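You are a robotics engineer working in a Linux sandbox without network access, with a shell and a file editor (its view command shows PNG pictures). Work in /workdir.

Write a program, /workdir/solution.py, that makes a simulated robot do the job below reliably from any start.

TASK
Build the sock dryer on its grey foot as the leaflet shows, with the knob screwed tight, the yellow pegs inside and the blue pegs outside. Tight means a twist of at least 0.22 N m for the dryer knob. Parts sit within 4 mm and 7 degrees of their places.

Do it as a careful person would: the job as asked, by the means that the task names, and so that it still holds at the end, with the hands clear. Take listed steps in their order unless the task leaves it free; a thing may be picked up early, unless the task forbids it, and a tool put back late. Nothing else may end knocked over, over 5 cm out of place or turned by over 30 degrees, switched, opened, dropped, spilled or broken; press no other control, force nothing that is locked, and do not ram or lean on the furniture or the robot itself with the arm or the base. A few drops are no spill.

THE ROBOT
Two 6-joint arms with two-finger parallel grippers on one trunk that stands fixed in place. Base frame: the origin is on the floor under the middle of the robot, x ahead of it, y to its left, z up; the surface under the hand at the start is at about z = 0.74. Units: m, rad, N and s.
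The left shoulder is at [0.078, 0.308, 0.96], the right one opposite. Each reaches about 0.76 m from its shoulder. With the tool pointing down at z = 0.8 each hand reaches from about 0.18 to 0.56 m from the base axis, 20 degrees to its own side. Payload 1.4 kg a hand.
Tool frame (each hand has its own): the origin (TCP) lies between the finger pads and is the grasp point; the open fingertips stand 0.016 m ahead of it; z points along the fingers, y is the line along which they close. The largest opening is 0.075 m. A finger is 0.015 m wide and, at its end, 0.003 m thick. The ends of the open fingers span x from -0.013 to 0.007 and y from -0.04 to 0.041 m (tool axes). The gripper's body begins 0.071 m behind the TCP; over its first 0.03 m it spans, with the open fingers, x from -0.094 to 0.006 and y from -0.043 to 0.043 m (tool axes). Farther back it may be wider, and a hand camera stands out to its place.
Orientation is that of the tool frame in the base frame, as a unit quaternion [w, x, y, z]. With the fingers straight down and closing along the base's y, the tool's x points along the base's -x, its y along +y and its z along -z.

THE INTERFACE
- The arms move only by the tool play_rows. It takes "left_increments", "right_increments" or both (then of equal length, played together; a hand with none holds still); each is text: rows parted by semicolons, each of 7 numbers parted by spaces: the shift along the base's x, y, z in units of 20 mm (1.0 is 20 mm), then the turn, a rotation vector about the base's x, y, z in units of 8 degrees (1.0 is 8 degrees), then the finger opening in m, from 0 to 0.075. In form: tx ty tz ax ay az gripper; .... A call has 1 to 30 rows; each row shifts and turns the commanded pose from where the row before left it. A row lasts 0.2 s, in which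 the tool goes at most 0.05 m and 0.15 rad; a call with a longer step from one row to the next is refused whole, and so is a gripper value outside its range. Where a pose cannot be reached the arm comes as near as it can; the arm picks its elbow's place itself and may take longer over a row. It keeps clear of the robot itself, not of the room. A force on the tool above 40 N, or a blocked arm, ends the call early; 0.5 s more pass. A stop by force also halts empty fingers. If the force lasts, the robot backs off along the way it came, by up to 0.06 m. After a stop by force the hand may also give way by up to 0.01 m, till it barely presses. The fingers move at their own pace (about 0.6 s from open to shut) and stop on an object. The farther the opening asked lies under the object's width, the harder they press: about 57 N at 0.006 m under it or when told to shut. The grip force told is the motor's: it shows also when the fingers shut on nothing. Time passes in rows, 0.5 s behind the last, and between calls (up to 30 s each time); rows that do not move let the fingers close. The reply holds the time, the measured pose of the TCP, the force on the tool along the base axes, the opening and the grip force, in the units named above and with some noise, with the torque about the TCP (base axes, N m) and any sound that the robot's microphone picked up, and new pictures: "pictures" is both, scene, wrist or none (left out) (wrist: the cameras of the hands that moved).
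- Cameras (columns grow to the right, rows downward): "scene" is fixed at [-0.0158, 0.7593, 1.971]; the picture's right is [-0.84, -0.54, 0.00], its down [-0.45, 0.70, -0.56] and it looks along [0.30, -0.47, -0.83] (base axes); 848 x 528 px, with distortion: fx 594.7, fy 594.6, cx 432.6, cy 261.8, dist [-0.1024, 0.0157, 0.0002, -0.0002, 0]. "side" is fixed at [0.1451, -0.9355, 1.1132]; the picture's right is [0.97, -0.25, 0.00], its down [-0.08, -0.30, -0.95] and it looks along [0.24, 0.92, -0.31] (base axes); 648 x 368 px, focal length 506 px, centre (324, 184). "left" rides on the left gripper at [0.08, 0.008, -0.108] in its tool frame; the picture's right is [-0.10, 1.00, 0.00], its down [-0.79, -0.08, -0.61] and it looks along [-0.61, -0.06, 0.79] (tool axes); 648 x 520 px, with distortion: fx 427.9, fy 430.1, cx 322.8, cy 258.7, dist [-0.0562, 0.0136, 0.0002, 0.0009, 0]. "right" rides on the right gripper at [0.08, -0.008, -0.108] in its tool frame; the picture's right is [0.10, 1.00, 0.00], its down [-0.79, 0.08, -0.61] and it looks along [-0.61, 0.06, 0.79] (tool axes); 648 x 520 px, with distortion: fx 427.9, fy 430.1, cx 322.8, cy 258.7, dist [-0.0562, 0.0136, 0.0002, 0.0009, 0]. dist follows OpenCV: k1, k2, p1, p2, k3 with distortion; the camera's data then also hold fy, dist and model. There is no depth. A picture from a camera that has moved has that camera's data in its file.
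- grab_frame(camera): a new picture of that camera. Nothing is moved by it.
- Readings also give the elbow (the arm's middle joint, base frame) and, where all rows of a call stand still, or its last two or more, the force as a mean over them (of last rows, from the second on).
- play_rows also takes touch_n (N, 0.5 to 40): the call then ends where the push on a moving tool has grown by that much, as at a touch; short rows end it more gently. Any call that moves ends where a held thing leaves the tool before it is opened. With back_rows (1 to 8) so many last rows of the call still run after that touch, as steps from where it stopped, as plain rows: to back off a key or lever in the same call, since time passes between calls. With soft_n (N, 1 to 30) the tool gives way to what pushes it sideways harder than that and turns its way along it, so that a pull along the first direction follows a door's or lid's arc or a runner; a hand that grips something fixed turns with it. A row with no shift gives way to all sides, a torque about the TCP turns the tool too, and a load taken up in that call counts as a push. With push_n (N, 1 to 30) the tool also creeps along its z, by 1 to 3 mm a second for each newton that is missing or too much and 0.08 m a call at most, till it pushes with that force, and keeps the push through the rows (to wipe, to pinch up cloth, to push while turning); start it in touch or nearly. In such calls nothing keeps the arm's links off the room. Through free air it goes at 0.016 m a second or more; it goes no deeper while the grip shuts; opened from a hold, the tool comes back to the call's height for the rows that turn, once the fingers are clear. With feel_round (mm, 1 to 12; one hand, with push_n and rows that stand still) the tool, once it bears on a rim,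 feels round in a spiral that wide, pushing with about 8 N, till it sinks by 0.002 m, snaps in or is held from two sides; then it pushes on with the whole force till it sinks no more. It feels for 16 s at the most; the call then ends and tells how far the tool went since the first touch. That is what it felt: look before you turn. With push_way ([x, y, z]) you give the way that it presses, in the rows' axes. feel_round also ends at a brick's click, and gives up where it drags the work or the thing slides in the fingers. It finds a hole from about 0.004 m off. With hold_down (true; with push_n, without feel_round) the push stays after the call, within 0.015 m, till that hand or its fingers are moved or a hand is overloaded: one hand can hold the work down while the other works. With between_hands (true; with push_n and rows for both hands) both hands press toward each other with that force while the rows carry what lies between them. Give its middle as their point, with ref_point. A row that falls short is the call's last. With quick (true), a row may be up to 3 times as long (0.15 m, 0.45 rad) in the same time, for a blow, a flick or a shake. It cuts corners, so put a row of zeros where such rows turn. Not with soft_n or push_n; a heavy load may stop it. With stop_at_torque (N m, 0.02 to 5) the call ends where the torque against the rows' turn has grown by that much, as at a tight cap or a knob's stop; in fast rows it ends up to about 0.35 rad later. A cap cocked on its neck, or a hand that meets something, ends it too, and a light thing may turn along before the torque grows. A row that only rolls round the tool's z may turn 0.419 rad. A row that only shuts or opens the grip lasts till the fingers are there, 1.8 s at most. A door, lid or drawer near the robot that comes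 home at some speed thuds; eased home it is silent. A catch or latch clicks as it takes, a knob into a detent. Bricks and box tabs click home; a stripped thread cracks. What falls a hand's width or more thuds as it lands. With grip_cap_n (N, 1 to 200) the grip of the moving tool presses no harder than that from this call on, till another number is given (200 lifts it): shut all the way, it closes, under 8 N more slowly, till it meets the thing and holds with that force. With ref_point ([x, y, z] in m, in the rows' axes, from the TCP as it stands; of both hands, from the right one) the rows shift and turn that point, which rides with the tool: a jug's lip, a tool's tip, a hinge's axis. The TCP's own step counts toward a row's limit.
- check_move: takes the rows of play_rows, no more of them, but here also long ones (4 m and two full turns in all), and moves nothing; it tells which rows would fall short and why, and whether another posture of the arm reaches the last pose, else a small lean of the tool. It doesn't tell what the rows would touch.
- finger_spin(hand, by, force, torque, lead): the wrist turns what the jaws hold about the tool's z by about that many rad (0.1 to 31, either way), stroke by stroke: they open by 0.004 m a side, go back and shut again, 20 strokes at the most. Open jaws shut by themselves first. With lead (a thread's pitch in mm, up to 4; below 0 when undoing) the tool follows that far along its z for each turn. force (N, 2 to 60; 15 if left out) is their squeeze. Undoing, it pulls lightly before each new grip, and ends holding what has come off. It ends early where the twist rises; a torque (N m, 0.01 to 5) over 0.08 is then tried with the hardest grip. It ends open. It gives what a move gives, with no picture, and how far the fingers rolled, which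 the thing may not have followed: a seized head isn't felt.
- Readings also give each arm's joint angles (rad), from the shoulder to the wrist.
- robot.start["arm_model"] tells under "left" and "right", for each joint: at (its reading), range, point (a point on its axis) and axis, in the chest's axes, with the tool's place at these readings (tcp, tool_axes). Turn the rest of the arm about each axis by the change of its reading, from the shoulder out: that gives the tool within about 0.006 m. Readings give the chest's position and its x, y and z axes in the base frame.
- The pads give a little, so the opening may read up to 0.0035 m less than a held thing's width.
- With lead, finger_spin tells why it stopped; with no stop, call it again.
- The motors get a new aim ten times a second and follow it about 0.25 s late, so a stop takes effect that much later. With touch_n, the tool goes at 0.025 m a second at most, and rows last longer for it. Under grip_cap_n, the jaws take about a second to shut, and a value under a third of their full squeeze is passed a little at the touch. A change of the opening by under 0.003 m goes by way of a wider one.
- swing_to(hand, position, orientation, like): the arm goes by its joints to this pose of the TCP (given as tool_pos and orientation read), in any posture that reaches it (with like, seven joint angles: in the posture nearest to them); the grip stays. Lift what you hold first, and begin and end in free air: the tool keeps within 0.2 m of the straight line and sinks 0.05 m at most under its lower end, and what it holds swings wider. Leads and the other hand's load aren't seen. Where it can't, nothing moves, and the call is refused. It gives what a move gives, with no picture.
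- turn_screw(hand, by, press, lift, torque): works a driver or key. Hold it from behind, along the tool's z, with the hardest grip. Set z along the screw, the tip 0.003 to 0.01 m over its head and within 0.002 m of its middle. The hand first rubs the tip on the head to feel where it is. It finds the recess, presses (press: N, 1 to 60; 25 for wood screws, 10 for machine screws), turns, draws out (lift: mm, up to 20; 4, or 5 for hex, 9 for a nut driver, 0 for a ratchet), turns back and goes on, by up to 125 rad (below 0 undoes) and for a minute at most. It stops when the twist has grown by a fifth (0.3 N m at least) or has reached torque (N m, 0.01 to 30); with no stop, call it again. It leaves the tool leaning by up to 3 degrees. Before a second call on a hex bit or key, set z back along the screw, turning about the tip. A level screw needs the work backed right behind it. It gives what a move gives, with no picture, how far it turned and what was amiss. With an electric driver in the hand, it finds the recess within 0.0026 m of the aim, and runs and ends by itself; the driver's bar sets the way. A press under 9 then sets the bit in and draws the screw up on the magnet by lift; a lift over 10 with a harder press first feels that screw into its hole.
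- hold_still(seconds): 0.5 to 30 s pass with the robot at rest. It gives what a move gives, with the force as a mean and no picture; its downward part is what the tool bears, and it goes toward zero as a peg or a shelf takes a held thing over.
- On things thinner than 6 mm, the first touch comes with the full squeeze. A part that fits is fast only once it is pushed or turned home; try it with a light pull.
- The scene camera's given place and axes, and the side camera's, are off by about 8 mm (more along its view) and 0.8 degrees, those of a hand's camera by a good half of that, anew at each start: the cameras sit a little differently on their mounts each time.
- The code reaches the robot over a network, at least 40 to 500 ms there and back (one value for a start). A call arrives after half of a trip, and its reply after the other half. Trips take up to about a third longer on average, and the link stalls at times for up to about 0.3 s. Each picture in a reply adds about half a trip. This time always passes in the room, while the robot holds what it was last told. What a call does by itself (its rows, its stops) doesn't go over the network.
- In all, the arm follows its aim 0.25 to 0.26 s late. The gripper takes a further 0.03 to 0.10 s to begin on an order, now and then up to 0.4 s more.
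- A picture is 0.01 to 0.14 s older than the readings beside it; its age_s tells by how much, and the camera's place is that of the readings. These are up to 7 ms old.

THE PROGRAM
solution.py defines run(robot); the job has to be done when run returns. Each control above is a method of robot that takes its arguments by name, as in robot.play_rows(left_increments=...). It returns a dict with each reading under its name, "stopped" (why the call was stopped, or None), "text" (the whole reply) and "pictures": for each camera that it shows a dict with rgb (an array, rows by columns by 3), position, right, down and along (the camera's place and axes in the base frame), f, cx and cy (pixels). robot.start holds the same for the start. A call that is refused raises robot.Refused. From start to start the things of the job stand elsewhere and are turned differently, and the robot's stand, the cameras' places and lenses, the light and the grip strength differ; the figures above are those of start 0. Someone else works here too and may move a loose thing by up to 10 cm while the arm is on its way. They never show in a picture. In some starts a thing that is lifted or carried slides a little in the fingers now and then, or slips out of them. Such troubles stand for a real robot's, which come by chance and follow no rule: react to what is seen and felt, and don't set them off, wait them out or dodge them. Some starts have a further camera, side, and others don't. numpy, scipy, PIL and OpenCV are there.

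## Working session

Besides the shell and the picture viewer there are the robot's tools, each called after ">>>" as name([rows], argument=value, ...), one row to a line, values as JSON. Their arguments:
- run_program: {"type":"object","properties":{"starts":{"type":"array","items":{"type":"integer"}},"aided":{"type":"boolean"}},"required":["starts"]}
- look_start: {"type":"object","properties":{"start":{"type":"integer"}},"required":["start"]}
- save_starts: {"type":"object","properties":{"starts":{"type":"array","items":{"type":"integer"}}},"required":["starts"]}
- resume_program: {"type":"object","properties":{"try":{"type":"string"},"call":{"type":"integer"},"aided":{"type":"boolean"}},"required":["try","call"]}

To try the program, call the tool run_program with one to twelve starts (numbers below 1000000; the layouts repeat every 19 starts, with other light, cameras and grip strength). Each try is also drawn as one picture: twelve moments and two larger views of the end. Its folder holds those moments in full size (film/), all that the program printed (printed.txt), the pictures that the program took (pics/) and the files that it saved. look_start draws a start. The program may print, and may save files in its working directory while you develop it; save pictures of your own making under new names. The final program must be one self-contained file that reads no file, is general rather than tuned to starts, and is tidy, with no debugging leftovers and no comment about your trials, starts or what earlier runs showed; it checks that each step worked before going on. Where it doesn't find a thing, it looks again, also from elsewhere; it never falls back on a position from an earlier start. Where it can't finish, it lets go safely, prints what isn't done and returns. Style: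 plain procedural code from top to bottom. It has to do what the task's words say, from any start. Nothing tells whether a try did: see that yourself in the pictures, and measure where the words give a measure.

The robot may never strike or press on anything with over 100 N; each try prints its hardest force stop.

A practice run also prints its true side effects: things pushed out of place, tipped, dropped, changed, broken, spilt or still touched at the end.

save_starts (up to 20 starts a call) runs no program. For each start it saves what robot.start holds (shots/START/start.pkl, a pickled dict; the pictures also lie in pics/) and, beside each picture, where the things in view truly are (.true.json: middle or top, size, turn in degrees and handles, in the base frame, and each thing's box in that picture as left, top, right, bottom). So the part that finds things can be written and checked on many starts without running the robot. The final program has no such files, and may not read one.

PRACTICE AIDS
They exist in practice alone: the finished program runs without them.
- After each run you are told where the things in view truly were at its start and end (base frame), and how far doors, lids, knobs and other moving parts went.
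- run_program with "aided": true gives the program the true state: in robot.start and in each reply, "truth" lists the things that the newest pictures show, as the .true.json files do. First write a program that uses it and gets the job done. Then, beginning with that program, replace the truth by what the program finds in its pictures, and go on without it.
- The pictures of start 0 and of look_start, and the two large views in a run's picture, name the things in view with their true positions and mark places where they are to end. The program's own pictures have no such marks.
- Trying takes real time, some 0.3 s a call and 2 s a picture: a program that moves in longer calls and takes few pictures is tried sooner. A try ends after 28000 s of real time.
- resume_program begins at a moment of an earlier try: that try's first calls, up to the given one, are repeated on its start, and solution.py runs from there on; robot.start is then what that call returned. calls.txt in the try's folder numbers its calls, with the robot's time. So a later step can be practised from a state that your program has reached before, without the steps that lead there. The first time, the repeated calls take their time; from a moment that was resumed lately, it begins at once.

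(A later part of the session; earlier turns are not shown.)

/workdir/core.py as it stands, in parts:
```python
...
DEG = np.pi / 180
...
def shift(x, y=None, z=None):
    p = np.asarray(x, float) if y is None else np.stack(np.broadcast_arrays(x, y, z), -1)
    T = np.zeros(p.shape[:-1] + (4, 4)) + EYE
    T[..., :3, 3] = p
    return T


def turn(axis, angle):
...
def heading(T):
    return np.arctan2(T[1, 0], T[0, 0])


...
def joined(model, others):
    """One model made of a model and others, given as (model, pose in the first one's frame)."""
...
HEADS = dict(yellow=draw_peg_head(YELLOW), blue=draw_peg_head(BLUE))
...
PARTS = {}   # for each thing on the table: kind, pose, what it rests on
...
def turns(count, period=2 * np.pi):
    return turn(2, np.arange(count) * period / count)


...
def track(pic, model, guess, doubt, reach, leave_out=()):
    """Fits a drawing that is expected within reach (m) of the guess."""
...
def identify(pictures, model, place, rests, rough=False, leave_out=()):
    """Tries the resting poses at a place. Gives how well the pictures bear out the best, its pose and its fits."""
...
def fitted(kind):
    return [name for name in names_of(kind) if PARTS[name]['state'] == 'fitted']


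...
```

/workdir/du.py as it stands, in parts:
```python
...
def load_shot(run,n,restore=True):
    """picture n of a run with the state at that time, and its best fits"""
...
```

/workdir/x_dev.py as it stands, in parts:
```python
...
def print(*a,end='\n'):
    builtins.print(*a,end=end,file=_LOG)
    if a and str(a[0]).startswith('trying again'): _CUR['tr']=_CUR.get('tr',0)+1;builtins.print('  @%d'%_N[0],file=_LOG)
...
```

```bash
cd /workdir && cat src/30_vision.py; cat ov.py; grep -n "again" runs/019_start5[07]/log.txt | grep -v trying | head -20
```

```text
# ---------------------------------------------------------------- fitting drawings to pictures

VAGUE = np.diag(np.repeat([0.05, 0.5], 3) ** -2)
NO_FIT = dict(score=0, match=0, count=0, shown=0, evidence=-99)


def ramp(value, low, high):
    return np.clip((value - low) / (high - low), 0, 1)


def chroma(rgb, blur):
    g = np.log(cv2.GaussianBlur(rgb.astype(np.float32), (0, 0), blur) + 4)
    return g[..., 0] - g[..., 1], g[..., 2] - g[..., 1]


def layers(pic):
    """The picture's tones (times 50) and how much each pixel has of each colour (0 to 255)."""
    if 'layers' not in pic:
        g = np.sqrt(pic['rgb'].astype(np.float32) / 255 + 0.01) * 100
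        tones = g @ np.array([[1 / 3, 1.5, 0.75], [1 / 3, -1.5, 0.75], [1 / 3, 0, -1.5]], np.float32)
        a, b = (c - np.float32(t) for c, t in zip(chroma(pic['rgb'], 0.9), HANDS[pic['hand']]['table_colour']))
        yellow = ramp(-b, 0.5, 0.75) * ramp(a, 0, 0.1)
        colours = [ramp(-a, 0.12, 0.3) * ramp(b, 0.26, 0.19),
                   ramp(a + b, 0.05, 0.12) * ramp(np.abs(a - 0.08), 0.16, 0.1) * ramp(np.abs(b - 0.13), 0.19, 0.14),
                   yellow, ramp(b, 0.25, 0.4) * ramp(-a, 0, 0.12), ramp(a, 0.15, 0.24) * ramp(-b, 0.05, 0.15) * (1 - yellow)]
        pic['layers'] = (cv2.GaussianBlur(tones, (0, 0), 0.6) * 50).astype(np.int16), (np.array(colours) * 255).astype(np.uint8)
    return pic['layers']


def project(pic, X):
    """Pixels of the points X, given in the camera's frame."""
    x, y = (X[..., k] / np.maximum(X[..., 2], 1e-4) for k in (0, 1))
    k1, k2, p1, p2 = pic.get('dist', np.zeros(5))[:4]
    r2 = np.minimum(x * x + y * y, 2.0)
    s = 1 + k1 * r2 + k2 * r2 * r2
    return np.stack([pic['f'] * (x * s + 2 * p1 * x * y + p2 * (r2 + 2 * x * x)) + pic['cx'],
                     pic.get('fy', pic['f']) * (y * s + p1 * (r2 + 2 * y * y) + 2 * p2 * x * y) + pic['cy']], -1)


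def sight_line(pic, uv):
    K = np.array([[pic['f'], 0, pic['cx']], [0, pic.get('fy', pic['f']), pic['cy']], [0, 0, 1.0]])
    xy = cv2.undistortPoints(np.array([[uv]], float), K, np.array(pic.get('dist', np.zeros(5)), float))
    return np.r_[xy.ravel(), 1]


def in_picture(pic, X, uv, border=3):
    height, width = pic['rgb'].shape[:2]
    return (X[..., 2] > 0.02) & (uv > border).all(-1) & (uv < [width - 1 - border, height - 1 - border]).all(-1)


def hidden(eye, X, solids, grow=-0.0003):
    """Which of the points X have one of the solids between them and the eye."""
    ray = X - eye
    out = np.zeros(len(X), bool)
    for planes in solids:
        speed = ray @ planes[:, :3].T
        speed[np.abs(speed) < 1e-12] = 1e-12
        t = -(planes[:, :3] @ eye + planes[:, 3] - grow) / speed
        enter, leave = np.where(speed < 0, t, 0).max(1), np.where(speed > 0, t, 9).min(1)
        out |= (enter < leave) & (enter < 1 - 0.001 / norm(ray)) & (leave > 0)
    return out


def covered(pic, X, covers):
    """Which points (base frame) are behind one of the covers: (solids, pose, margin)."""
    out = np.zeros(len(X), bool)
    for solids, T, grow in covers:
        back = inv(T)
        out[~out] = hidden(carry(back, pic['T'][:3, 3]), carry(back, X[~out]), solids, grow)
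    return out


def outline(pic, model, T, covers):
    """The model's visible edge points: rows, points (part frame), pixels, outward normals, whether a crease."""
    E = model['edges']
    along, A, B, radius, kind = E[:, 3:6], E[:, 6:9], E[:, 9:12], E[:, 12:13], E[:, 13]
    view = inv(pic['T']) @ T
    eye = inv(view)[:3, 3]
    v = unit(eye - E[:, :3])
    a, b, end_on = (A * v).sum(1), (B * v).sum(1), (along * v).sum(1)
    out = unit(np.cross(along, v))
    out *= np.where(kind == ROUND, A[:, 0], np.sign((out * (A + B)).sum(1)))[:, None]
    toward = unit(v - along * end_on[:, None])
    s = np.clip(radius / np.maximum(((eye - E[:, :3]) * toward).sum(1), 1e-4)[:, None], 0, 0.9)
    crease = (a > 0) & (b > 0) & (kind != ROUND)
    X = E[:, :3] + radius * np.where(crease[:, None], unit(A + B), out * np.sqrt(1 - s * s) + toward * s)
    uv = project(pic, carry(view, X))
    facing = (kind == ROUND) | (np.where(kind == CONCAVE, np.minimum(a, b) - 0.12, np.maximum(a, b)) > 0)
    rows = np.nonzero(facing & (np.abs(end_on) < 0.97) & in_picture(pic, carry(view, X), uv))[0]
    rows = rows[~hidden(eye, X[rows], model['solids'])]
    rows = rows[~covered(pic, carry(T, X[rows]), covers)]
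    X, uv = X[rows], uv[rows]
    tangent, outward = (project(pic, carry(view, X + 1e-4 * d[rows])) - uv for d in (along, out))
    normal = unit(tangent[:, ::-1] * [1, -1])
    normal *= np.where((outward * normal).sum(1) < 0, -1, 1)[:, None]
    return rows, X, uv, normal, crease[rows]


def colour_at(pic, colour, uv):
    maps = layers(pic)[1]
    u, v = (np.clip(uv[..., k].round().astype(int), 0, maps.shape[2 - k] - 1) for k in (0, 1))
    return maps[colour, v, u] / 255


def nearest_edges(pic, uv, normal, colour, crease, span):
    """For each point: the offset of the likeliest edge along its normal, and how far to trust it."""
    s = np.arange(-span - 1.5, span + 1.6, 0.5)
    track = uv[:, None] + s[None, :, None] * normal[:, None]
    tones = 0
    for k in (-1.5, 0, 1.5):
        at = (track + k * (normal[:, ::-1] * [1, -1])[:, None]).astype(np.float32)
        tones = tones + cv2.remap(layers(pic)[0], at[..., 0], at[..., 1], cv2.INTER_LINEAR, borderMode=cv2.BORDER_REPLICATE) / 150
    slope = norm(tones[:, 2:] - tones[:, :-2])
    inside, outside = (colour_at(pic, colour[:, None], track[:, 2:-2] + k * normal[:, None]) for k in (-2.2, 2.2))
    liking = (0.3 + 0.7 * inside) * (1 - 0.4 * outside * ~crease[:, None])
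    peak = (slope[:, 1:-1] >= slope[:, 2:]) & (slope[:, 1:-1] > slope[:, :-2])
    merit = peak * np.sqrt(np.minimum(slope[:, 1:-1], 12)) * liking * np.exp(-0.5 * (s[2:-2] / (0.6 * span)) ** 2)
    k, r = merit.argmax(1), np.arange(len(uv))
    before, top, after = slope[r, k], slope[r, k + 1], slope[r, k + 2]
    offset = s[k + 2] + np.clip(0.25 * (before - after) / np.minimum(before - 2 * top + after, -1e-6), -0.5, 0.5)
    return offset, ramp(top, 0.5, 2.5) * (merit.max(1) > 0), inside[r, k]


def fit(pic, model, guess, axes, doubt, covers, start=None, spans=(6, 4, 3, 2, 2)):
    """Refines a pose. doubt: how far the guess may be off along and about the axes of the frame 'axes'."""
    to_camera, from_part = inv(pic['T']) @ axes, inv(axes) @ guess
    x = np.zeros(6) if start is None else twist(inv(axes) @ start @ inv(from_part))
    prior = np.diag(np.asarray(doubt, float) ** -2)
    for span in spans:
        rows, X, uv, normal, crease = outline(pic, model, axes @ delta(x) @ from_part, covers)
        if len(rows) < 12:
            return dict(NO_FIT, T=guess)
        offset, trust, inside = nearest_edges(pic, uv, normal, model['edges'][rows, 14].astype(int), crease, span)
        J = np.array([((project(pic, carry(to_camera @ delta(x + e) @ from_part, X)) - uv) * normal).sum(1) / 1e-6
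                      for e in np.eye(6) * 1e-6]).T
        share, step = np.where(crease, 0.35, 1.0), np.zeros(6)
        for power in (1, 1, 2, 2):
            weight = 0.5 * trust * share * (0.4 + 0.6 * inside) / (1 + ((J @ step - offset) / (0.25 * span)) ** 2) ** power
            H = J.T @ (J * weight[:, None])
            step = np.linalg.solve(H + prior, J.T @ (weight * offset) - prior @ x)
        x = x + step
    good = ramp(np.abs(J @ step - offset), 1.3, 0.6) * ramp(trust, 0, 0.4) * share
    unbiased = x + np.linalg.solve(H + VAGUE, J.T @ (weight * (offset - J @ step)))
    tinted = (good * (0.3 + 0.7 * ramp(inside, 0, 0.5))).sum()
    spill = (colour_at(pic, model['edges'][rows, 14].astype(int), uv + 4 * normal) * ~crease).sum()
    return dict(T=axes @ delta(x) @ from_part, score=tinted / share.sum(), match=good.sum() / share.sum(), count=good.sum(),
                evidence=0.85 * (good.sum() + tinted) - 0.7 * share.sum() - 1.5 * spill, shown=len(rows),
                strain=np.sqrt(x @ prior @ x), axes=axes, spread=np.linalg.inv(H + prior),
                unbiased=axes @ delta(unbiased) @ from_part, information=H + VAGUE)


def scan(pic, model, poses, reach, covers):
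    """Slides each pose over the picture by up to reach pixels; gives (match, pose), the best first."""
    drawn = [(T, outline(pic, model, T, covers)) for T in poses]
    drawn = [(T, o) for T, o in drawn if len(o[0]) >= 12]
    if not drawn:
        return []
    tones, colours = layers(pic)
    pixels = np.vstack([o[2] for _, o in drawn])
    corner = pixels.min(0).astype(int) - 5 - reach
    size = pixels.max(0).astype(int) + 6 + reach - corner
    used = np.unique(model['edges'][:, 14]).astype(int)
    move = np.c_[np.eye(2), -corner].astype(np.float32)
    patch = cv2.warpAffine(tones, move, tuple(size), borderMode=cv2.BORDER_REPLICATE).astype(np.float32) / 50
    patch = cv2.GaussianBlur(patch, (0, 0), 0.8)
    gx, gy = cv2.Sobel(patch, -1, 1, 0, scale=1 / 8), cv2.Sobel(patch, -1, 0, 1, scale=1 / 8)
    power = (gx * gx + gy * gy).sum(2)
    gain = 1 / ((np.sqrt(power) + 1e-3) * (np.sqrt(power) + 1.5))
    tint = cv2.warpAffine(colours[used].max(0), move, tuple(size)).astype(np.float32) / 255
    field = cv2.GaussianBlur(np.dstack([(gx * gx - gy * gy).sum(2) * gain, 2 * (gx * gy).sum(2) * gain, tint]), (0, 0), 1.0)
    found = []
    for T, (_, X, uv, normal, crease) in drawn:
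        stencil = np.zeros((*(size - 2 * reach)[::-1], 3), np.float32)
        share = np.where(crease, 0.35, 1.0)
        for layer, side, value in ((0, 0, normal[:, 0] ** 2 - normal[:, 1] ** 2), (1, 0, 2 * normal.prod(1)),
                                   (2, -2.5, 0.5), (2, 3, -0.25 * ~crease)):
            u, v = (uv + side * normal - corner - reach).round().astype(int).T
            np.add.at(stencil[..., layer], (v, u), value * share / (share.sum() + 15))
        _, match, _, at = cv2.minMaxLoc(cv2.matchTemplate(field, stencil, cv2.TM_CCORR))
        middle = carry(inv(pic['T']) @ T, X.mean(0))
        moved = sight_line(pic, project(pic, middle) + at - reach) * middle[2]
        found.append((match, shift(pic['T'][:3, :3] @ (moved - middle)) @ T))
    return sorted(found, key=lambda f: -f[0])


def take_picture(hand, pic=None):
    """A new picture of the hand's camera, with the camera's pose as well as it is known."""
    pic = dict(pic or STATE['robot'].grab_frame(camera=hand)['pictures'][hand], hand=hand)
    read = delta(twist(frame(pic['right'], pic['down'], pic['along'], pic['position']))) @ inv(CAMERA_MOUNT[hand])
    take_reading(hand, joints(hand, read))
    pic.update(q=HANDS[hand]['q'], width=HANDS[hand]['width'], other_tool=tool(OTHER[hand]), other_width=HANDS[OTHER[hand]]['width'])
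    return place_camera(pic)


def place_camera(pic):
    pic['tool'] = tool_at(pic['hand'], pic['q'])
    pic['T'] = pic['tool'] @ HANDS[pic['hand']]['mount']
    return pic


def in_view(pic, points, covers):
    """Pixels of the points (base frame), and which of them are in view."""
    X = carry(inv(pic['T']), points)
    uv = project(pic, X)
    seen = in_picture(pic, X, uv) & (norm(X) < 0.62)
    seen[seen] = ~covered(pic, points[seen], covers)
    return uv, seen


def own_covers(pic, margin=0.6 * MM):
    return [(gripper_solids(pic['width']), pic['tool'], margin), (TRUNK_SOLIDS, EYE, 0.005)]


def learn_table_colour(hand, pictures):
    """Colours are judged against the bare table's."""
    grid = np.mgrid[0.2:0.62:0.01, -0.55:0.55:0.01, TABLE:TABLE + 0.5].reshape(3, -1).T
    samples = []
    for pic in pictures:
        uv, seen = in_view(pic, grid, own_covers(pic, 2 * MM))
        u, v = uv[seen].astype(int).T
        samples.append(np.stack([c[v, u] for c in chroma(pic['rgb'], 1.5)], -1))
    samples = np.vstack(samples)
    colour = max(samples[::25], key=lambda s: (norm(samples - s) < 0.04).sum())
    HANDS[hand]['table_colour'] = np.median(samples[norm(samples - colour) < 0.06], axis=0)


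def learn_mount(hand, pictures):
    """Finds from the fingers' outline how the camera sits on the gripper."""
    fits = []
    for pic in pictures:
        model = draw_fingers(pic['width'])
        _, start = scan(pic, model, [pic['tool'] @ shift(UP * z) for z in np.arange(-16, 17, 2) * MM], 40, [])[0]
        found = fit(pic, model, pic['tool'], pic['T'], [0.006] * 3 + [0.005] * 3, [], start)
        fits.append((found['score'], twist(inv(found['T']) @ pic['T'])))
    fits.sort(key=lambda f: -f[0])
    HANDS[hand]['mount'] = delta(np.median([f[1] for f in fits[:3]], axis=0))


TRUNK = (-30, 0, 192, 437, 840, 863)
TRUNK_SOLIDS = [hull(block_corners(TRUNK))]
"""ov.py run n1 n2 ... [-s scale] [-c x0,y0,x1,y1] [-w cols]: contact sheet of overlays"""
import sys,cv2,numpy as np,glob,os
a=sys.argv[1:];o=dict(s='0.5',c='0,0,1296,1040',w='2')
for k in 'scw':
    if '-'+k in a: i=a.index('-'+k);o[k]=a[i+1];del a[i:i+2]
d=glob.glob('/workdir/runs/'+a[0]+'*')[0];F=sorted(glob.glob(d+'/o*.jpg'));N=[int(os.path.basename(f)[1:5]) for f in F];sel=[]
for t in a[1:]:
    lo,hi=(t.split('-')*2)[:2];sel+=[f for f,n in zip(F,N) if int(lo)<=n<=int(hi)]
x0,y0,x1,y1=map(int,o['c'].split(','));s=float(o['s']);w=int(o['w']);I=[]
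for f in sel:
    im=cv2.imread(f);c=im[y0:y1,x0:x1].copy();c[:36,:min(700,x1-x0)]=im[:36,:min(700,x1-x0)];I.append(cv2.resize(c,None,fx=s,fy=s,interpolation=cv2.INTER_AREA))
I+=[I[0]*0]*(-len(I)%w);cv2.imwrite('/workdir/v/a.png',np.vstack([np.hstack(I[k:k+w]) for k in range(0,len(I),w)]));print([os.path.basename(f) for f in sel])
runs/019_start50/log.txt:127:  again hub 63 [1.1 1.5 0.  0.  0.  1.8]
runs/019_start57/log.txt:126:  out    [-1.2  0.7 18. ] [-2. -1. -2.]  again hub 57 [1.4 0.8 0.  0.  0.  9.5]
runs/019_start57/log.txt:209:  again hub 83 [-0.6  0.1  0.   0.   0.  18.1]
runs/019_start57/log.txt:313:  again hub 50 [1.7 0.8 0.  0.  0.  2. ]
```

```bash
cd /workdir && ls runs/019_start50/o08* | head -20; cat du.py
```

```text
runs/019_start50/o0801.jpg
runs/019_start50/o0805.jpg
runs/019_start50/o0807.jpg
runs/019_start50/o0808.jpg
runs/019_start50/o0809.jpg
runs/019_start50/o0810.jpg
runs/019_start50/o0811.jpg
runs/019_start50/o0812.jpg
runs/019_start50/o0817.jpg
runs/019_start50/o0818.jpg
runs/019_start50/o0819.jpg
runs/019_start50/o0823.jpg
runs/019_start50/o0824.jpg
runs/019_start50/o0825.jpg
runs/019_start50/o0829.jpg
runs/019_start50/o0830.jpg
runs/019_start50/o0831.jpg
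runs/019_start50/o0836.jpg
runs/019_start50/o0837.jpg
runs/019_start50/o0838.jpg
from core import *
import core,pickle,os,time
np.set_printoptions(precision=2,suppress=True,linewidth=200)
if os.path.exists('/workdir/v/a.png'): os.remove('/workdir/v/a.png')
def rows(*R,out='v/a.png'):
    R=[np.hstack([np.pad(x,((0,max(y.shape[0] for y in r)-x.shape[0]),(0,0),(0,0))) for x in r]) for r in R];W=max(r.shape[1] for r in R)
    cv2.imwrite(out,np.vstack([np.pad(x,((0,0),(0,W-x.shape[1]),(0,0))) for x in R]))
def draw(p,items,sc=1,crop=None,text=''):
    im=cv2.resize((255*(p['rgb'][...,::-1]/255.)**0.75).astype(np.uint8),None,fx=sc,fy=sc,interpolation=cv2.INTER_CUBIC if sc>=1 else cv2.INTER_AREA);U=[]
    for m,T,cov in items:
        i,X,uv,nn,cr=outline(p,m,T,cov);U+=list(uv)
        for u,c in zip(uv,cr): cv2.circle(im,tuple((((u+.5)*sc-.5)*16).astype(int)),12,(0,200,255) if c else (0,0,255),-1,cv2.LINE_AA,4)
    if crop:
        c=((np.min(U,0)+np.max(U,0))/2*sc).astype(int) if U else np.array(im.shape[1::-1])//2
        im=np.pad(im,((crop[1],)*2,(crop[0],)*2,(0,0)))[c[1]:c[1]+2*crop[1],c[0]:c[0]+2*crop[0]]
    im=im[::-1,::-1].copy();cv2.putText(im,text,(4,14),0,.5,(0,255,255),1);return im
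class Fake: pass
def load_survey(s,run='009'):
    log=pickle.load(open(f'runs/{run}_start{s}/log.pkl','rb'));r=Fake();r.start=log[0];set_up(r)
    P=[take_picture(h,p) for r in log for h,p in r['pictures'].items() if h in SIDE]
    for p in P: p['other_tool']=shift([0,0,3])
    for h in SIDE:
        Ph=[p for p in P if p['hand']==h];learn_table_colour(h,Ph);learn_mount(h,Ph[:4])
    for p in P: place_camera(p)
    return P,log[0]['truth']
def truth_poses(t):
    """candidate poses for a truth entry"""
    n=t['name'].split();k=n[-1] if n[-1]!='peg' else n[0];B=shift(t['centre'])@turn(2,t['yaw']*DEG)
    mid=dict(foot=.026,dish=.013,post=.107,hub=.011,knob=.009,yellow=-.02,blue=-.02)
    if k!='arm': return k,[B@shift(-UP*mid[k])]
    o=shift([-.0475,0,.005])
    if t['tilt']>60: return k,[B@turn(0,s*np.pi/2)@o for s in(1,-1)]
    return k,[B@turn(1,t['tilt']*DEG)@o]
STARTS=(19,23,24,26,28,30,33,36)
def restore(D):
    P,H,A=D;HANDS.update(H);PARTS.clear();PARTS.update(A);return P
def fitdims(fn,par,free,views,spans=(8,6,4,3,3,2,2,2),sd=3.):
    """views: list of dict(pic,T,doubt,cov); each view has own pose with prior about T"""
    par=dict(par);p0=dict(par)
    for v in views: v['x']=np.zeros(6)
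    for span in spans:
        m=fn(**par);ms=[fn(**dict(par,**{k:par[k]+1e-3})) for k in free];H=np.eye(len(free))/sd**2;g=-np.array([par[k]-p0[k] for k in free])/sd**2;keep=[];res=[]
        for v in views:
            A=v.get('axes',shift(carry(v['T'],m['middle'])));pose=lambda x:A@delta(x)@inv(A)@v['T'];p=v['pic'];T=pose(v['x']);v['fit']=T
            r,X,uv,nn,cr=outline(p,m,T,v['cov'])
            if len(r)<12: continue
            off,tr,ins=nearest_edges(p,uv,nn,m['edges'][r,14].astype(int),cr,span);w=.5*tr*np.where(cr,.35,1)*(.4+.6*ins)/(1+(off/(.35*span))**2);res+=list(np.abs(off))
            Jp=np.array([((project(p,carry(inv(p['T'])@pose(v['x']+e),X))-uv)*nn).sum(1)/1e-6 for e in np.eye(6)*1e-6]).T;Jd=np.zeros((len(r),len(free)))
            for j,mj in enumerate(ms):
                r2,X2,uv2,_,_=outline(p,mj,T,v['cov']);_,a,b=np.intersect1d(r,r2,return_indices=True);Jd[a,j]=np.clip(((uv2[b]-uv[a])*nn[a]).sum(1)/1e-3,-9,9)
            pr=np.diag(np.array(v['doubt'])**-2.);Hp=np.linalg.inv(Jp.T@(Jp*w[:,None])+pr);gp=Jp.T@(w*off)-pr@v['x'];B=Jp.T@(Jd*w[:,None])
            H+=Jd.T@(Jd*w[:,None])-B.T@Hp@B;g+=Jd.T@(w*off)-B.T@Hp@gp;keep.append((v,Hp,gp,B))
        d=np.linalg.solve(H,g)
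        for j,k in enumerate(free): par[k]+=d[j]
        for v,Hp,gp,B in keep: v['x']=v['x']+Hp@(gp-B@d)
    print({k:round(float(v),2) for k,v in par.items()},'sd',np.sqrt(np.diag(np.linalg.inv(H))),'res %.2f'%np.median(res),len(keep))
    return par

def compare(truth):
    out=[]
    for t in truth:
        if 'peg' in t['name']: continue
        k,Ts=truth_poses(t);C=[(norm(error_about(middle_of(p),p['T'],T)[:3]),n,T) for n,p in PARTS.items() if p['kind']==k for T in Ts]
        if not C: out.append(k+':MISSING');continue
        C=[(d+.02*norm(twist(inv(T)@PARTS[n]['T'])[3:])*(k=='arm'),d,n,T) for d,n,T in C];_,d,n,T=min(C,key=lambda c:c[0]);r=twist(inv(T)@PARTS[n]['T'])[3:]
        a=norm(r) if k=='arm' else 0 if k=='dish' else abs(wrap(heading(PARTS[n]['T'])-heading(T),np.pi/2))
        out.append('%s:%.0f/%.0f%s'%(n,d*1000,a/DEG,'!!' if d>.013 or a>5*DEG else ''))
    return ' '.join(out)
import json
def layout(s):
    r=Fake();r.start=pickle.load(open(f'shots/{s}/start.pkl','rb'));set_up(r);seen={}
    for f in('scene','side','left','right'):
        f=f'shots/{s}/pics/000_{f}.true.json'
        if os.path.exists(f):
            for t in json.load(open(f))['things']: seen[tuple(t['centre'])]=t
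    pegs=[t for t in seen.values() if 'peg' in t['name']];c=np.mean([t['centre'] for t in pegs],0);n=0
    assert len(pegs)==8,(s,len(pegs))
    S=shift([c[0],c[1],TABLE])@turn(2,pegs[0]['yaw']*DEG);add_part('stand','stand',S)
    for k,(col,T) in enumerate(zip(STAND_PEGS,STAND_PLACES)): add_part(col+str(k),col,S@T,on='stand')
    for t in seen.values():
        if 'peg' in t['name']: continue
        k,Ts=truth_poses(t);name=k+str(n)*(k=='arm');n+=k=='arm';add_part(name,k,Ts[(s+n)%len(Ts)])
        if k=='post': add_part('block','block',Ts[0]@inv(POST_IN_BLOCK));PARTS['post']['on']='block'
    for h in SIDE: take_reading(h,joints(h,HOME[h]))
def seat_now(name,goal):
    on,seat=places_for(PARTS[name]['kind'])[goal];PARTS[name].update(T=PARTS[on]['T']@seat,on=on,state='fitted')
import glob,re
from PIL import Image
def load_cp(run,n):
    d=glob.glob('/workdir/runs/'+run+'*')[0];c=max(k for k in (int(os.path.basename(f)[2:-4]) for f in glob.glob(d+'/cp*.pkl')) if k<=n)
    k,_,S,H,A=pickle.load(open(f'{d}/cp{c}.pkl','rb'));STATE.update(S);HANDS.update(H);PARTS.clear();PARTS.update({n:dict(p,model=MODELS[p['kind']]) for n,p in A.items()});return d
def load_call(run,n,cp=True):
    d=load_cp(run,n) if cp else glob.glob('/workdir/runs/'+run+'*')[0];L={int(l.split()[0]):l for l in open(d+'/texts.txt')}
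    l=L[max(k for k in L if k<=n and 'tool_pos' in L[k])];r={}
    for f in l.split(' | '):
        m=re.search(r'((left|right)_[a-z_ ]+): (.*)',f)
        if m:
            try: r[m[1]]=eval(m[3])
            except: pass
    take_reply(r);h=re.search("'camera': '(\\w+)'",L[n])[1];off=min(L)-1
    G=[k for k in L if 'grab_frame' in L[k]];f=sorted(glob.glob(f'{d}/pics/*.png'),key=lambda f:int(os.path.basename(f).split('_')[0]))[G.index(n)-len(G)];p=json.load(open(f[:-3]+'json'));p['rgb']=np.array(Image.open(f))[...,:3]
    return take_picture(h,p)
def load_shot(run,n,restore=True):
    """picture n of a run with the state at that time, and its best fits"""
    d=glob.glob('/workdir/runs/'+run+'*')[0];D=pickle.load(open(f'{d}/f{n:04d}.pkl','rb'))
    if restore:
        load_cp(run,max(n,15));H,A=D['snap']
        for h in SIDE: HANDS[h].update(H[h])
        PARTS.clear();PARTS.update({k:dict(p,model=MODELS[p['kind']]) for k,p in A.items()})
    G=[int(l.split()[0]) for l in open(d+'/texts.txt') if ' grab_frame ' in l[:20]]
    f=sorted(glob.glob(f'{d}/pics/*.png'),key=lambda f:int(os.path.basename(f).split('_')[0]))[G.index(n)-len(G)]
    return dict(D['pic'],rgb=np.array(Image.open(f))[...,:3]),D['fits']
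```

```bash
cd /workdir && python ov.py 019_start50 807-809 817 -s 0.55 -w 2
```

```text
['o0807.jpg', 'o0808.jpg', 'o0809.jpg', 'o0817.jpg']
```

View /workdir/v/a.png

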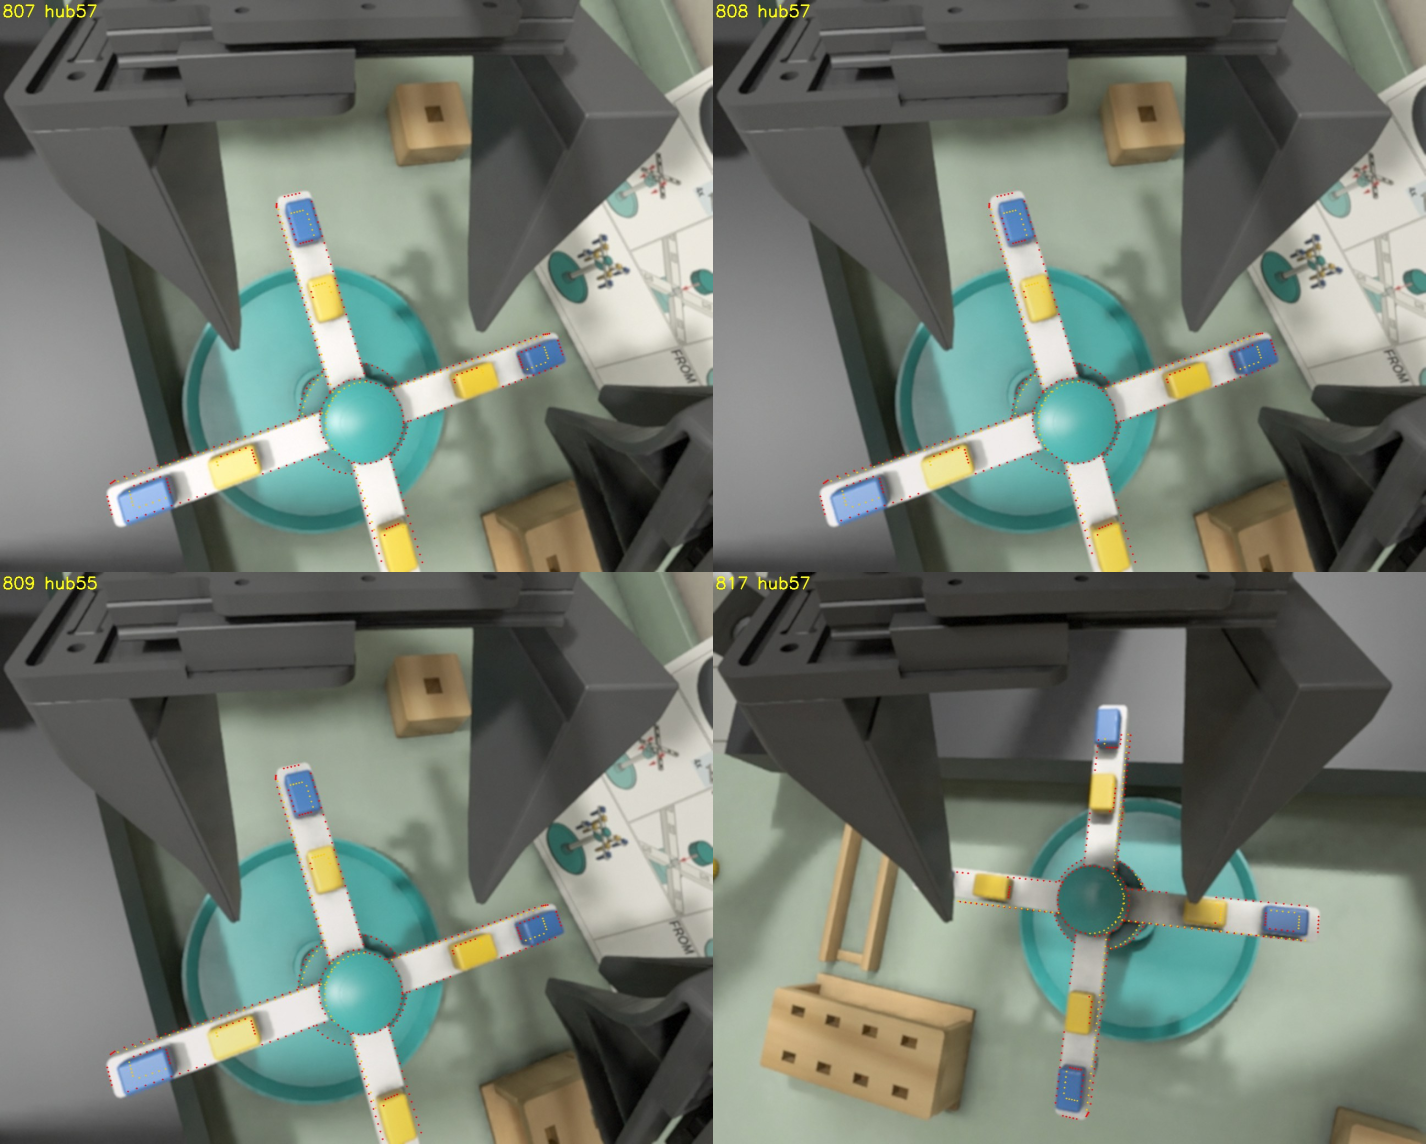

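```bash
cd /workdir && cat src/15_models.py | sed -n 1,207p; cat src/35_calibrate.py
```

```text
# ---------------------------------------------------------------- drawings of the parts (mm)
# An edge row holds: point, direction, the normals of its two faces, rounding radius, type, colour.

CONVEX, ROUND, CONCAVE = 0, 1, 2
TEAL, PLAIN, YELLOW, BLUE, WOOD = range(5)
CORNERS = np.array([[1, 1], [-1, 1], [-1, -1], [1, -1.0]])
FACES = np.array([[0, 1, 0], [-1, 0, 0], [0, -1, 0], [1, 0, 0.0]])


def line(a, b, face_a, face_b, count, radius=0, kind=CONVEX):
    a, b = np.array(a, float), np.array(b, float)
    margin = min(1 / norm(b - a), 0.2)
    s = margin + (1 - 2 * margin) * (np.arange(count) + 0.5) / count
    return np.c_[a + s[:, None] * (b - a), np.tile([*unit(b - a), *unit(face_a), *unit(face_b), radius, kind], (count, 1))]


def circle(r, z, face_a, face_b, count, radius=0, kind=CONVEX):
    """The faces are given as (outward, upward)."""
    angle = (np.arange(count) + 0.5) * 2 * np.pi / count
    out = np.c_[np.cos(angle), np.sin(angle), 0 * angle]
    return np.c_[out * r + UP * z, np.cross(UP, out), unit(out * face_a[0] + UP * face_a[1]),
                 unit(out * face_b[0] + UP * face_b[1]), np.tile([radius, kind], (count, 1))]


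def flanks(r, z0, z1, count):
    return np.vstack([line(UP * z0, UP * z1, [s, 0, 0], [s, 0, 0], count, r, ROUND) for s in (1, -1)])


def rectangle(middle, hx, hy, z):
    return np.c_[CORNERS * [hx, hy] + middle, [z] * 4]


def hole(middle, hx, hy, z, up=1, count=5):
    c = rectangle(middle, hx, hy, z)
    return np.vstack([line(c[i], c[(i + 1) % 4], UP * up, -FACES[i], count) for i in range(4)])


def column(levels, counts, bottom=0, top=0, radius=0):
    """Rectangular sections (hx, hy, z) from the bottom up; bottom and top give the points on each end edge."""
    rings = [rectangle((0, 0), hx - radius, hy - radius, z) for hx, hy, z in levels]
    rings[0][:, 2] += radius
    rings[-1][:, 2] -= radius
    faces = [[np.cross(a[(i + 1) % 4] - a[i], b[i] - a[i]) for i in range(4)] for a, b in zip(rings, rings[1:])]
    rows = []
    for i in range(4):
        rows += [line(a[i], b[i], f[i], f[i - 1], n, radius) for a, b, f, n in zip(rings, rings[1:], faces, counts)]
        rows += [line(rings[k][i], rings[k][(i + 1) % 4], faces[k][i], UP * up, n, radius)
                 for k, up, n in ((0, -1, bottom), (-1, 1, top)) if n]
    return np.vstack(rows)


def hull(points):
    """The bounding planes of a convex solid, in metres."""
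    return np.unique(ConvexHull(np.array(points, float)).equations.round(6), axis=0) * [1, 1, 1, MM]


def box(x, y, hx, hy, z0, z1, count):
    edges = column([(hx, hy, z0), (hx, hy, z1)], (3,), count, count)
    edges[:, :2] += x, y
    return edges


def block_corners(block):
    x, y, hx, hy, *levels = block
    angle = np.arange(16) * np.pi / 8
    outline = CORNERS * [hx, hy] + (x, y) if hy > 0 else np.c_[x + hx * np.cos(angle), y + hx * np.sin(angle)]
    return np.array([(*p, z) for p in outline for z in levels])


def make_model(colour, edges, blocks):
    """A block (x, y, hx, hy, z0, z1) is a box; with hy = 0 a drum of radius hx; with hy < 0 a ring with the bore -hy."""
    rows = np.vstack(edges)
    rows[:, [0, 1, 2, 12]] *= MM
    points = np.vstack([block_corners(b) * MM for b in blocks] or [rows[:, :3]])
    middle = (points.min(0) + points.max(0)) / 2
    return dict(edges=np.c_[rows, np.full(len(rows), colour)], solids=[hull(block_corners(b)) for b in blocks if b[3] >= 0],
                blocks=np.array(blocks, float) * MM, colour=colour, middle=middle, size=norm(points - middle).max())


def joined(model, others):
    """One model made of a model and others, given as (model, pose in the first one's frame)."""
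    edges, solids = [model['edges']], list(model['solids'])
    for other, T in others:
        E = other['edges'].copy()
        E[:, :3], E[:, 3:6] = carry(T, E[:, :3]), E[:, 3:6] @ T[:3, :3].T
        flat = E[:, 13] != ROUND
        E[flat, 6:12] = np.c_[E[flat, 6:9] @ T[:3, :3].T, E[flat, 9:12] @ T[:3, :3].T]
        edges.append(E)
        solids += [planes @ inv(T) for planes in other['solids']]
    return dict(model, edges=np.vstack(edges), solids=solids)


def draw_foot():
    return make_model(PLAIN, [circle(66.5, 15, (1, 0), (0, 1), 80, 3.5), circle(17, 52, (1, 0), (0, 1), 36),
                              flanks(17, 18.5, 52, 10), circle(17, 18.5, (1, 0), (0, 1), 24, kind=CONCAVE),
                              circle(70, 0, (1, 0), (0, -1), 50), hole((0, 0), 8.3, 8.3, 52, count=7)],
                      [(0, 0, 68, 0, 0, 18), (0, 0, 17, 0, 18, 52)])


def ring_solids(bore, r, z0, z1, count):
    piece = [(bore, 0), (bore, 1), (r, 0), (r, 1 / 3), (r, 2 / 3), (r, 1)]
    return [hull([turn(2, (k + s) * 2 * np.pi / count)[:3, 0] * out + UP * z for out, s in piece for z in (z0, z1)])
            for k in range(count)]


def draw_dish():
    model = make_model(TEAL, [circle(118.5, 14, (1, -0.6), (0, 1), 130), circle(106.5, 3.2, (-1, 0.6), (0, 1), 50, kind=CONCAVE),
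                              circle(23.15, 26, (1, 0), (0, 1), 50), circle(17.8, 26, (-1, 0), (0, 1), 40),
                              circle(23.15, 3.2, (1, 0), (0, 1), 30, kind=CONCAVE), flanks(23.15, 3.2, 26, 6)],
                       [(0, 0, 23.1, 0, 3, 26), (0, 0, 118, 0, 0, 3), (0, 0, 118.5, -108, 0, 14)])
    return dict(model, solids=ring_solids(18.7, 23.1, 0, 26, 10) + ring_solids(23, 118, 0, 3, 6))


def draw_post():
    return make_model(PLAIN, [column([(6, 6, 0), (8, 8, 2), (8, 8, 177)], (1, 45), 3, 5),
                              column([(6, 6, 177), (6, 6, 194), (4.7, 4.7, 196)], (6, 1), top=3), flanks(3.5, 196, 216, 5)],
                      [(0, 0, 8, 8, 2, 177), (0, 0, 6, 6, 177, 195), (0, 0, 3.5, 0, 195, 218)])


def draw_hub():
    pockets = [hole((s * 18.1, 0), 3.9, 4.9, 22, count=4) for s in (1, -1)]
    pockets += [hole((0, s * 18.1), 4.9, 3.9, 22, count=4) for s in (1, -1)]
    return make_model(TEAL, [circle(28, 22, (1, 0), (0, 1), 56), circle(28, 0, (1, 0), (0, -1), 56), flanks(28, 0, 22, 7),
                             hole((0, 0), 6.25, 6.25, 22), hole((0, 0), 6.25, 6.25, 0, -1), *pockets], [(0, 0, 28, 0, 0, 22)])


def draw_arm():
    """The origin is where the tenon leaves the bar; x runs outward along the bar."""
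    edges = [column([(1.7, 2.4, -20), (3.6, 4.45, -15.7), (3.6, 4.45, 0)], (2, 6), bottom=2)]
    for z, up in ((0, -1), (10, 1)):
        edges += [line([-4, s * 9, z], [99, s * 9, z], UP * up, [0, s, 0], 26) for s in (1, -1)]
        edges += [line([x, -6, z], [x, 6, z], UP * up, [s, 0, 0], 5) for x, s in ((-7, -1), (102, 1))]
        edges += [hole((x * 1000, 0), 8.37, 4.91, z, up) for x in SLOTS]
    edges += [line([x, k * 6, 0], [x, k * 6, 10], [s, 0, 0], [0, k, 0], 4, 3) for x, s in ((-4, -1), (99, 1)) for k in (1, -1)]
    return make_model(PLAIN, edges, [(47.5, 0, 53.7, 9, 0, 10), (0, 0, 3.6, 4.45, -19, 0)])


def draw_knob():
    return make_model(TEAL, [circle(20, 0, (1, 0), (0, -1), 44), flanks(20, 0, 10.2, 6), circle(18.7, 13.2, (1, 0), (0.3, 1), 44),
                             circle(18.7, 10.2, (1, 0), (1, 0.5), 30, kind=CONCAVE)],
                      [(0, 0, 19.5, 0, 0, 10), (0, 0, 18.2, 0, 10, 13), (0, 0, 7, 0, 13, 17)])


def draw_peg_head(colour):
    return make_model(colour, [column([(11.25, 6.9, 0), (11.25, 6.9, 12)], (4,), 6, 6, 2.5)], [(0, 0, 10.4, 6.1, 0.8, 11.2)])


def draw_peg(colour):
    """The origin is in the middle of the head's underside; x runs along the head."""
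    edges = [draw_peg_head(colour)['edges'][:, :14] / [MM, MM, MM, *[1] * 9, MM, 1],
             column([(2.9, 3.95, -52), (5.6, 3.95, -43.5), (7.7, 4, -11)], (5, 14), bottom=6),
             column([(7.7, 4.25, -11), (7.7, 4.25, 0)], (4,))]
    edges += [line([-4.8, s * 4.25, -11], [4.8, s * 4.25, -11], [0, s, 0], -UP, 6) for s in (1, -1)]
    return make_model(colour, edges, [(0, 0, 10.4, 6.1, 0.8, 11.2), (0, 0, 7.5, 3.9, -14, 1), (0, 0, 5.5, 3.9, -43, -14),
                                      (0, 0, 2.8, 3.9, -52, -43)])


def draw_stand():
    return make_model(WOOD, [box(0, 0, 105, 42, 54.5, 68, 14), box(0, 0, 105, 53, 0, 7.7, 10)],
                      [(0, 0, 105, 42, 0, 68), (0, 0, 105, 53, 0, 7.7)])


def draw_rack():
    rails = [(0, s * 30, 90, 5, 0, 23.5) for s in (1, -1)]
    bars = [(s * 83, 0, 5, 25, 0, 8) for s in (1, -1)]
    return make_model(WOOD, [box(*rail, 14) for rail in rails], rails + bars)


def draw_block():
    return make_model(WOOD, [box(0, 0, 35, 35, 0, 45, 10)], [(0, 0, 35, 35, 0, 45)])


def draw_leaflet():
    """The origin is in the middle of its lower edge; it leans back along x."""
    edges = [line([0, -213, 2], [0, 213, 2], [-1, 0, 0.55], -UP, 60)]
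    edges += [line([0, s * 213, 2], [82, s * 213, 150], [-1, 0, 0.55], [0, s, 0], 25) for s in (1, -1)]
    steps = ((-3, 0, 40), (18, 40, 90), (45, 90, 160), (83, 160, 280))
    return make_model(PLAIN, edges, [((x + 175) / 2, 0, (175 - x) / 2, 216, z0, z1) for x, z0, z1 in steps])


def draw_fingers(width):
    """The outline of the fingers as their own camera sees it."""
    outline = [(6.16, 24.68, -53.31), (5.94, 7.43, -11.63), (5.73, 2.6, 16.13), (5.21, 0, 15.59),
               (-5.13, 0, 15.62), (-17.66, 0, 1.51), (-45.11, 1.85, -29)]
    edges = []
    for s in (1, -1):
        points = [(x, s * (width / MM / 2 + t), z) for x, t, z in outline]
        edges += [line(a, b, [1, 0, 0], [1, 0, 0], n) for a, b, n in zip(points, points[1:], (20, 14, 3, 5, 10, 10))]
    return make_model(PLAIN, edges, [])


def gripper_solids(width):
    return [s - np.c_[np.zeros((len(s), 3)), s[:, 1] * side * width / 2] for s, side in zip(GRIPPER, (1, -1, 0))]


FINGER = [(5.7, 0, 16), (5.7, 2.6, 16), (-5.1, 0, 16), (-5.1, 2.6, 16), (6.2, 0, -56), (6.2, 26, -56), (-68, 0, -56), (-68, 26, -56)]
GRIPPER = [hull(np.array(FINGER) * [1, s, 1]) for s in (1, -1)] + [hull(list(itertools.product((-94, 10), (-68, 68), (-55, -90))))]
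SLOTS = (0.0441, 0.0841)
STAND_PLACES = [shift([x, y, 0.068]) for y in (-0.024, 0.024) for x in (-0.069, -0.023, 0.023, 0.069)]
STAND_PEGS = ['yellow', 'yellow', 'blue', 'blue', 'blue', 'blue', 'yellow', 'yellow']
POST_IN_BLOCK = shift(UP * 0.006)
MODELS = dict(foot=draw_foot(), dish=draw_dish(), post=draw_post(), hub=draw_hub(), arm=draw_arm(), knob=draw_knob(),
              yellow=draw_peg(YELLOW), blue=draw_peg(BLUE), stand=draw_stand(), rack=draw_rack(), block=draw_block(),
              leaflet=draw_leaflet())
HEADS = dict(yellow=draw_peg_head(YELLOW), blue=draw_peg_head(BLUE))


# ---------------------------------------------------------------- calibrating the arms on things at rest
# Each thing at rest has a mark. All sightings of all marks give the arms' errors and the marks' poses together.

ON_TABLE = np.array([0.05, 0.05, 0.0003, 0.003, 0.003, 0.5])
SIGHTING_NOISE = np.diag(np.repeat([0.0005, 0.003], 3) ** 2)


def middle_of(part):
    return carry(part['T'], part['model']['middle'])


def error_about(point, T, reference):
    """Shift and turn (base axes, about the point) that take the reference pose to T."""
    return twist(shift(-point) @ T @ inv(reference) @ shift(point))


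def set_pose(name, T):
    """Moves a thing together with all that rests on it."""
    change = T @ inv(PARTS[name]['T'])
    PARTS[name]['T'] = T
    for other, part in PARTS.items():
        if part['on'] == name:
            set_pose(other, change @ part['T'])


def new_mark(name, doubt=ON_TABLE):
    part = PARTS[name]
    part['mark'] = dict(T=part['T'], first=part['T'], middle=middle_of(part), doubt=doubt)


def sensitivity(hand, q, point):
    """How a point that rides with the tool shifts and turns with each of the arm's errors."""
    errors, T = HANDS[hand]['errors'], tool_at(hand, q)
    return np.array([error_about(point, tool_at(hand, q, errors + e), T) for e in np.diag(ERROR_SIZES) * 1e-3]).T / 1e-3


def add_sighting(pic, mark, found):
    STATE['sightings'].append(dict(
        hand=pic['hand'], q=pic['q'], seen=inv(pic['tool']) @ found['unbiased'], mark=mark,
        weight=np.linalg.inv(np.linalg.inv(found['information']) + SIGHTING_NOISE),
        slope=sensitivity(pic['hand'], pic['q'], mark['middle'])))


def error_prior(hand):
    """Errors count in units of their usual size; together they leave the TCP near its reading."""
    if 'prior' not in HANDS[hand]:
        places = [(0.3, 0.3, 0.8), (0.5, 0.3, 0.8), (0.35, 0.05, 0.8), (0.3, 0.1, 1.0), (0.3, 0.4, 0.95)]
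        postures = [joints(hand, pointing(np.multiply(p, [1, SIDE[hand], 1]), 0, 0.1)) for p in places]
        slopes = np.vstack([sensitivity(hand, q, tool_at(hand, q)[:3, 3])[:3] for q in postures]) / 0.007
        HANDS[hand]['prior'] = np.eye(len(ERROR_SIZES)) + slopes.T @ slopes
    return HANDS[hand]['prior']


def calibrate(rounds=2):
    """Robust least squares over all sightings."""
    marks = list({id(s['mark']): s['mark'] for s in STATE['sightings']}.values())
    n = len(ERROR_SIZES)
    columns = {'left': np.arange(n), 'right': np.arange(n, 2 * n)}
    columns.update({id(mark): 2 * n + 6 * k + np.arange(6) for k, mark in enumerate(marks)})
    for _ in range(rounds):
        H, g = np.zeros((2 * n + 6 * len(marks),) * 2), np.zeros(2 * n + 6 * len(marks))
        terms = [(columns[h], np.eye(n), error_prior(h), HANDS[h]['errors'] / ERROR_SIZES) for h in SIDE]
        terms += [(columns[id(m)], np.eye(6), np.diag(m['doubt'] ** -2), error_about(m['middle'], m['T'], m['first']))
                  for m in marks]
        for hand in SIDE:
            own = [s for s in STATE['sightings'] if s['hand'] == hand]
            for s, T in zip(own, tool_at(hand, np.reshape([s['q'] for s in own], (-1, 6)))):
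                miss = error_about(s['mark']['middle'], T @ s['seen'], s['mark']['T'])
                s['miss'] = np.sqrt(miss @ s['weight'] @ miss)
                terms.append((np.r_[columns[hand], columns[id(s['mark'])]], np.c_[s['slope'], -np.eye(6)],
                              s['weight'] / (1 + (s['miss'] / 4) ** 2), miss))
        for at, J, weight, miss in terms:
            H[np.ix_(at, at)] += J.T @ weight @ J
            g[at] -= J.T @ weight @ miss
        step = np.linalg.solve(H, g)
        for hand in SIDE:
            HANDS[hand]['errors'] = HANDS[hand]['errors'] + step[columns[hand]] * ERROR_SIZES
        for m in marks:
            m['T'] = shift(m['middle']) @ delta(step[columns[id(m)]]) @ shift(-m['middle']) @ m['T']
    for name, part in PARTS.items():
        if part['mark']:
            set_pose(name, part['mark']['T'])
    for hand, H in HANDS.items():
        take_reading(hand, H['motors'])
```

```bash
cd /workdir && cat > t41.py <<'EOF'
from du import *
def whole(name):
    part=PARTS[name]
    others=[o for o,p in PARTS.items() if p['on']==name and p['state']=='fitted']
    parts=[(whole(o),PARTS[o]['place'][1]) for o in others]
    return joined(HEADS.get(part['kind'],part['model']),[(m,s) for (m,_),s in parts]),[name]+[n for (_,ns),_ in parts for n in ns]
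for run,ns in (('019_start50',(807,817,823,829,836)),('019_start52',(890,899,905)),('019_start53',(911,919,924)),('019_start56',(690,700,705)),('019_start57',(514,516,954,964,970)),('019_start48',(648,657)),('019_start51',(735,))):
  for n in ns:
    try: pic,f=load_shot(run,n)
    except FileNotFoundError: print(run,n,'-');continue
    model,names=whole('hub');before=shift(PARTS['hub']['T'][:3,3])@turn(2,heading(PARTS['hub']['T']))
    rests=turn(2,np.arange(-42,45,6)*DEG);t=time.process_time()
    s,T,fits=identify([pic],model,before,rests,False,names)
    wrong=[identify([pic],model,shift(a)@before,rests,False,names)[0] for a in 0.06*turns(3)[:,:3,0]]
    out=[]
    if T is not None:
        T=fits[0][1]['T']
        for a in fitted('arm'):
            m,nn=whole(a);g=track(pic,m,T@PARTS[a]['place'][1],[.002,.002,.002,.02,.02,.06],.004,names);out.append('%d/%d'%(g['match']*100,g['score']*100))
    print(run,n,'%.2f'%s,'match %.2f'%(fits[0][1]['match'] if fits else 0),np.round(wrong,2),out,'%.1fs'%(time.process_time()-t))
EOF
python t41.py
```

```text
019_start50 807 0.46 match 0.56 [0 0 0] ['73/62', '56/51', '62/49', '64/57'] 4.6s
019_start50 817 0.46 match 0.55 [0 0 0] ['72/65', '67/57', '59/48', '61/54'] 4.4s
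019_start50 823 0.42 match 0.54 [0 0 0] ['68/50', '56/49', '72/58', '75/54'] 4.6s
019_start50 829 0.44 match 0.56 [0 0 0] ['59/46', '57/49', '59/47', '63/54'] 4.5s
019_start50 836 0.37 match 0.45 [0 0 0] ['55/48', '60/55', '62/53', '62/49'] 4.1s
019_start52 890 0.00 match 0.00 [0 0 0] [] 4.3s
019_start52 899 0.40 match 0.50 [0 0 0] ['73/66', '53/48', '71/58', '78/70'] 4.4s
019_start52 905 0.38 match 0.49 [0 0 0] ['57/49', '66/57', '71/50', '53/45'] 4.5s
019_start53 911 0.48 match 0.56 [0 0 0] ['83/76', '69/66', '82/76', '67/64'] 4.4s
019_start53 919 0.37 match 0.45 [0 0 0] ['81/74', '75/70', '84/73', '79/72'] 4.5s
019_start53 924 0.53 match 0.62 [0 0 0] ['81/72', '47/45', '81/75', '75/69'] 5.1s
019_start56 690 0.44 match 0.52 [0 0 0] ['64/53', '73/63', '67/59', '78/58'] 4.6s
019_start56 700 0.42 match 0.51 [0 0 0] ['75/65', '69/67', '66/62', '80/64'] 4.2s
019_start56 705 0.52 match 0.62 [0 0 0] ['75/65', '83/77', '78/70', '72/55'] 4.5s
019_start57 514 0.47 match 0.54 [0 0 0] ['79/78', '71/63', '90/88', '88/83'] 2.9s
019_start57 516 0.46 match 0.53 [0 0 0] ['80/78', '72/62', '90/88', '88/83'] 3.2s
019_start57 954 0.45 match 0.53 [0 0 0] ['77/69', '65/55', '75/67', '70/64'] 4.5s
019_start57 964 0.51 match 0.64 [0 0 0] ['77/70', '88/81', '80/72', '85/72'] 4.9s
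019_start57 970 0.49 match 0.56 [0 0 0] ['56/48', '63/57', '70/65', '63/61'] 5.3s
019_start48 648 0.44 match 0.55 [0 0 0] ['71/57', '81/67', '67/51', '79/67'] 5.0s
019_start48 657 0.39 match 0.48 [0 0 0] ['62/42', '69/54', '67/59', '73/55'] 5.3s
019_start51 735 0.41 match 0.49 [0 0 0] ['60/56', '75/65', '61/59', '64/61'] 5.2s
```

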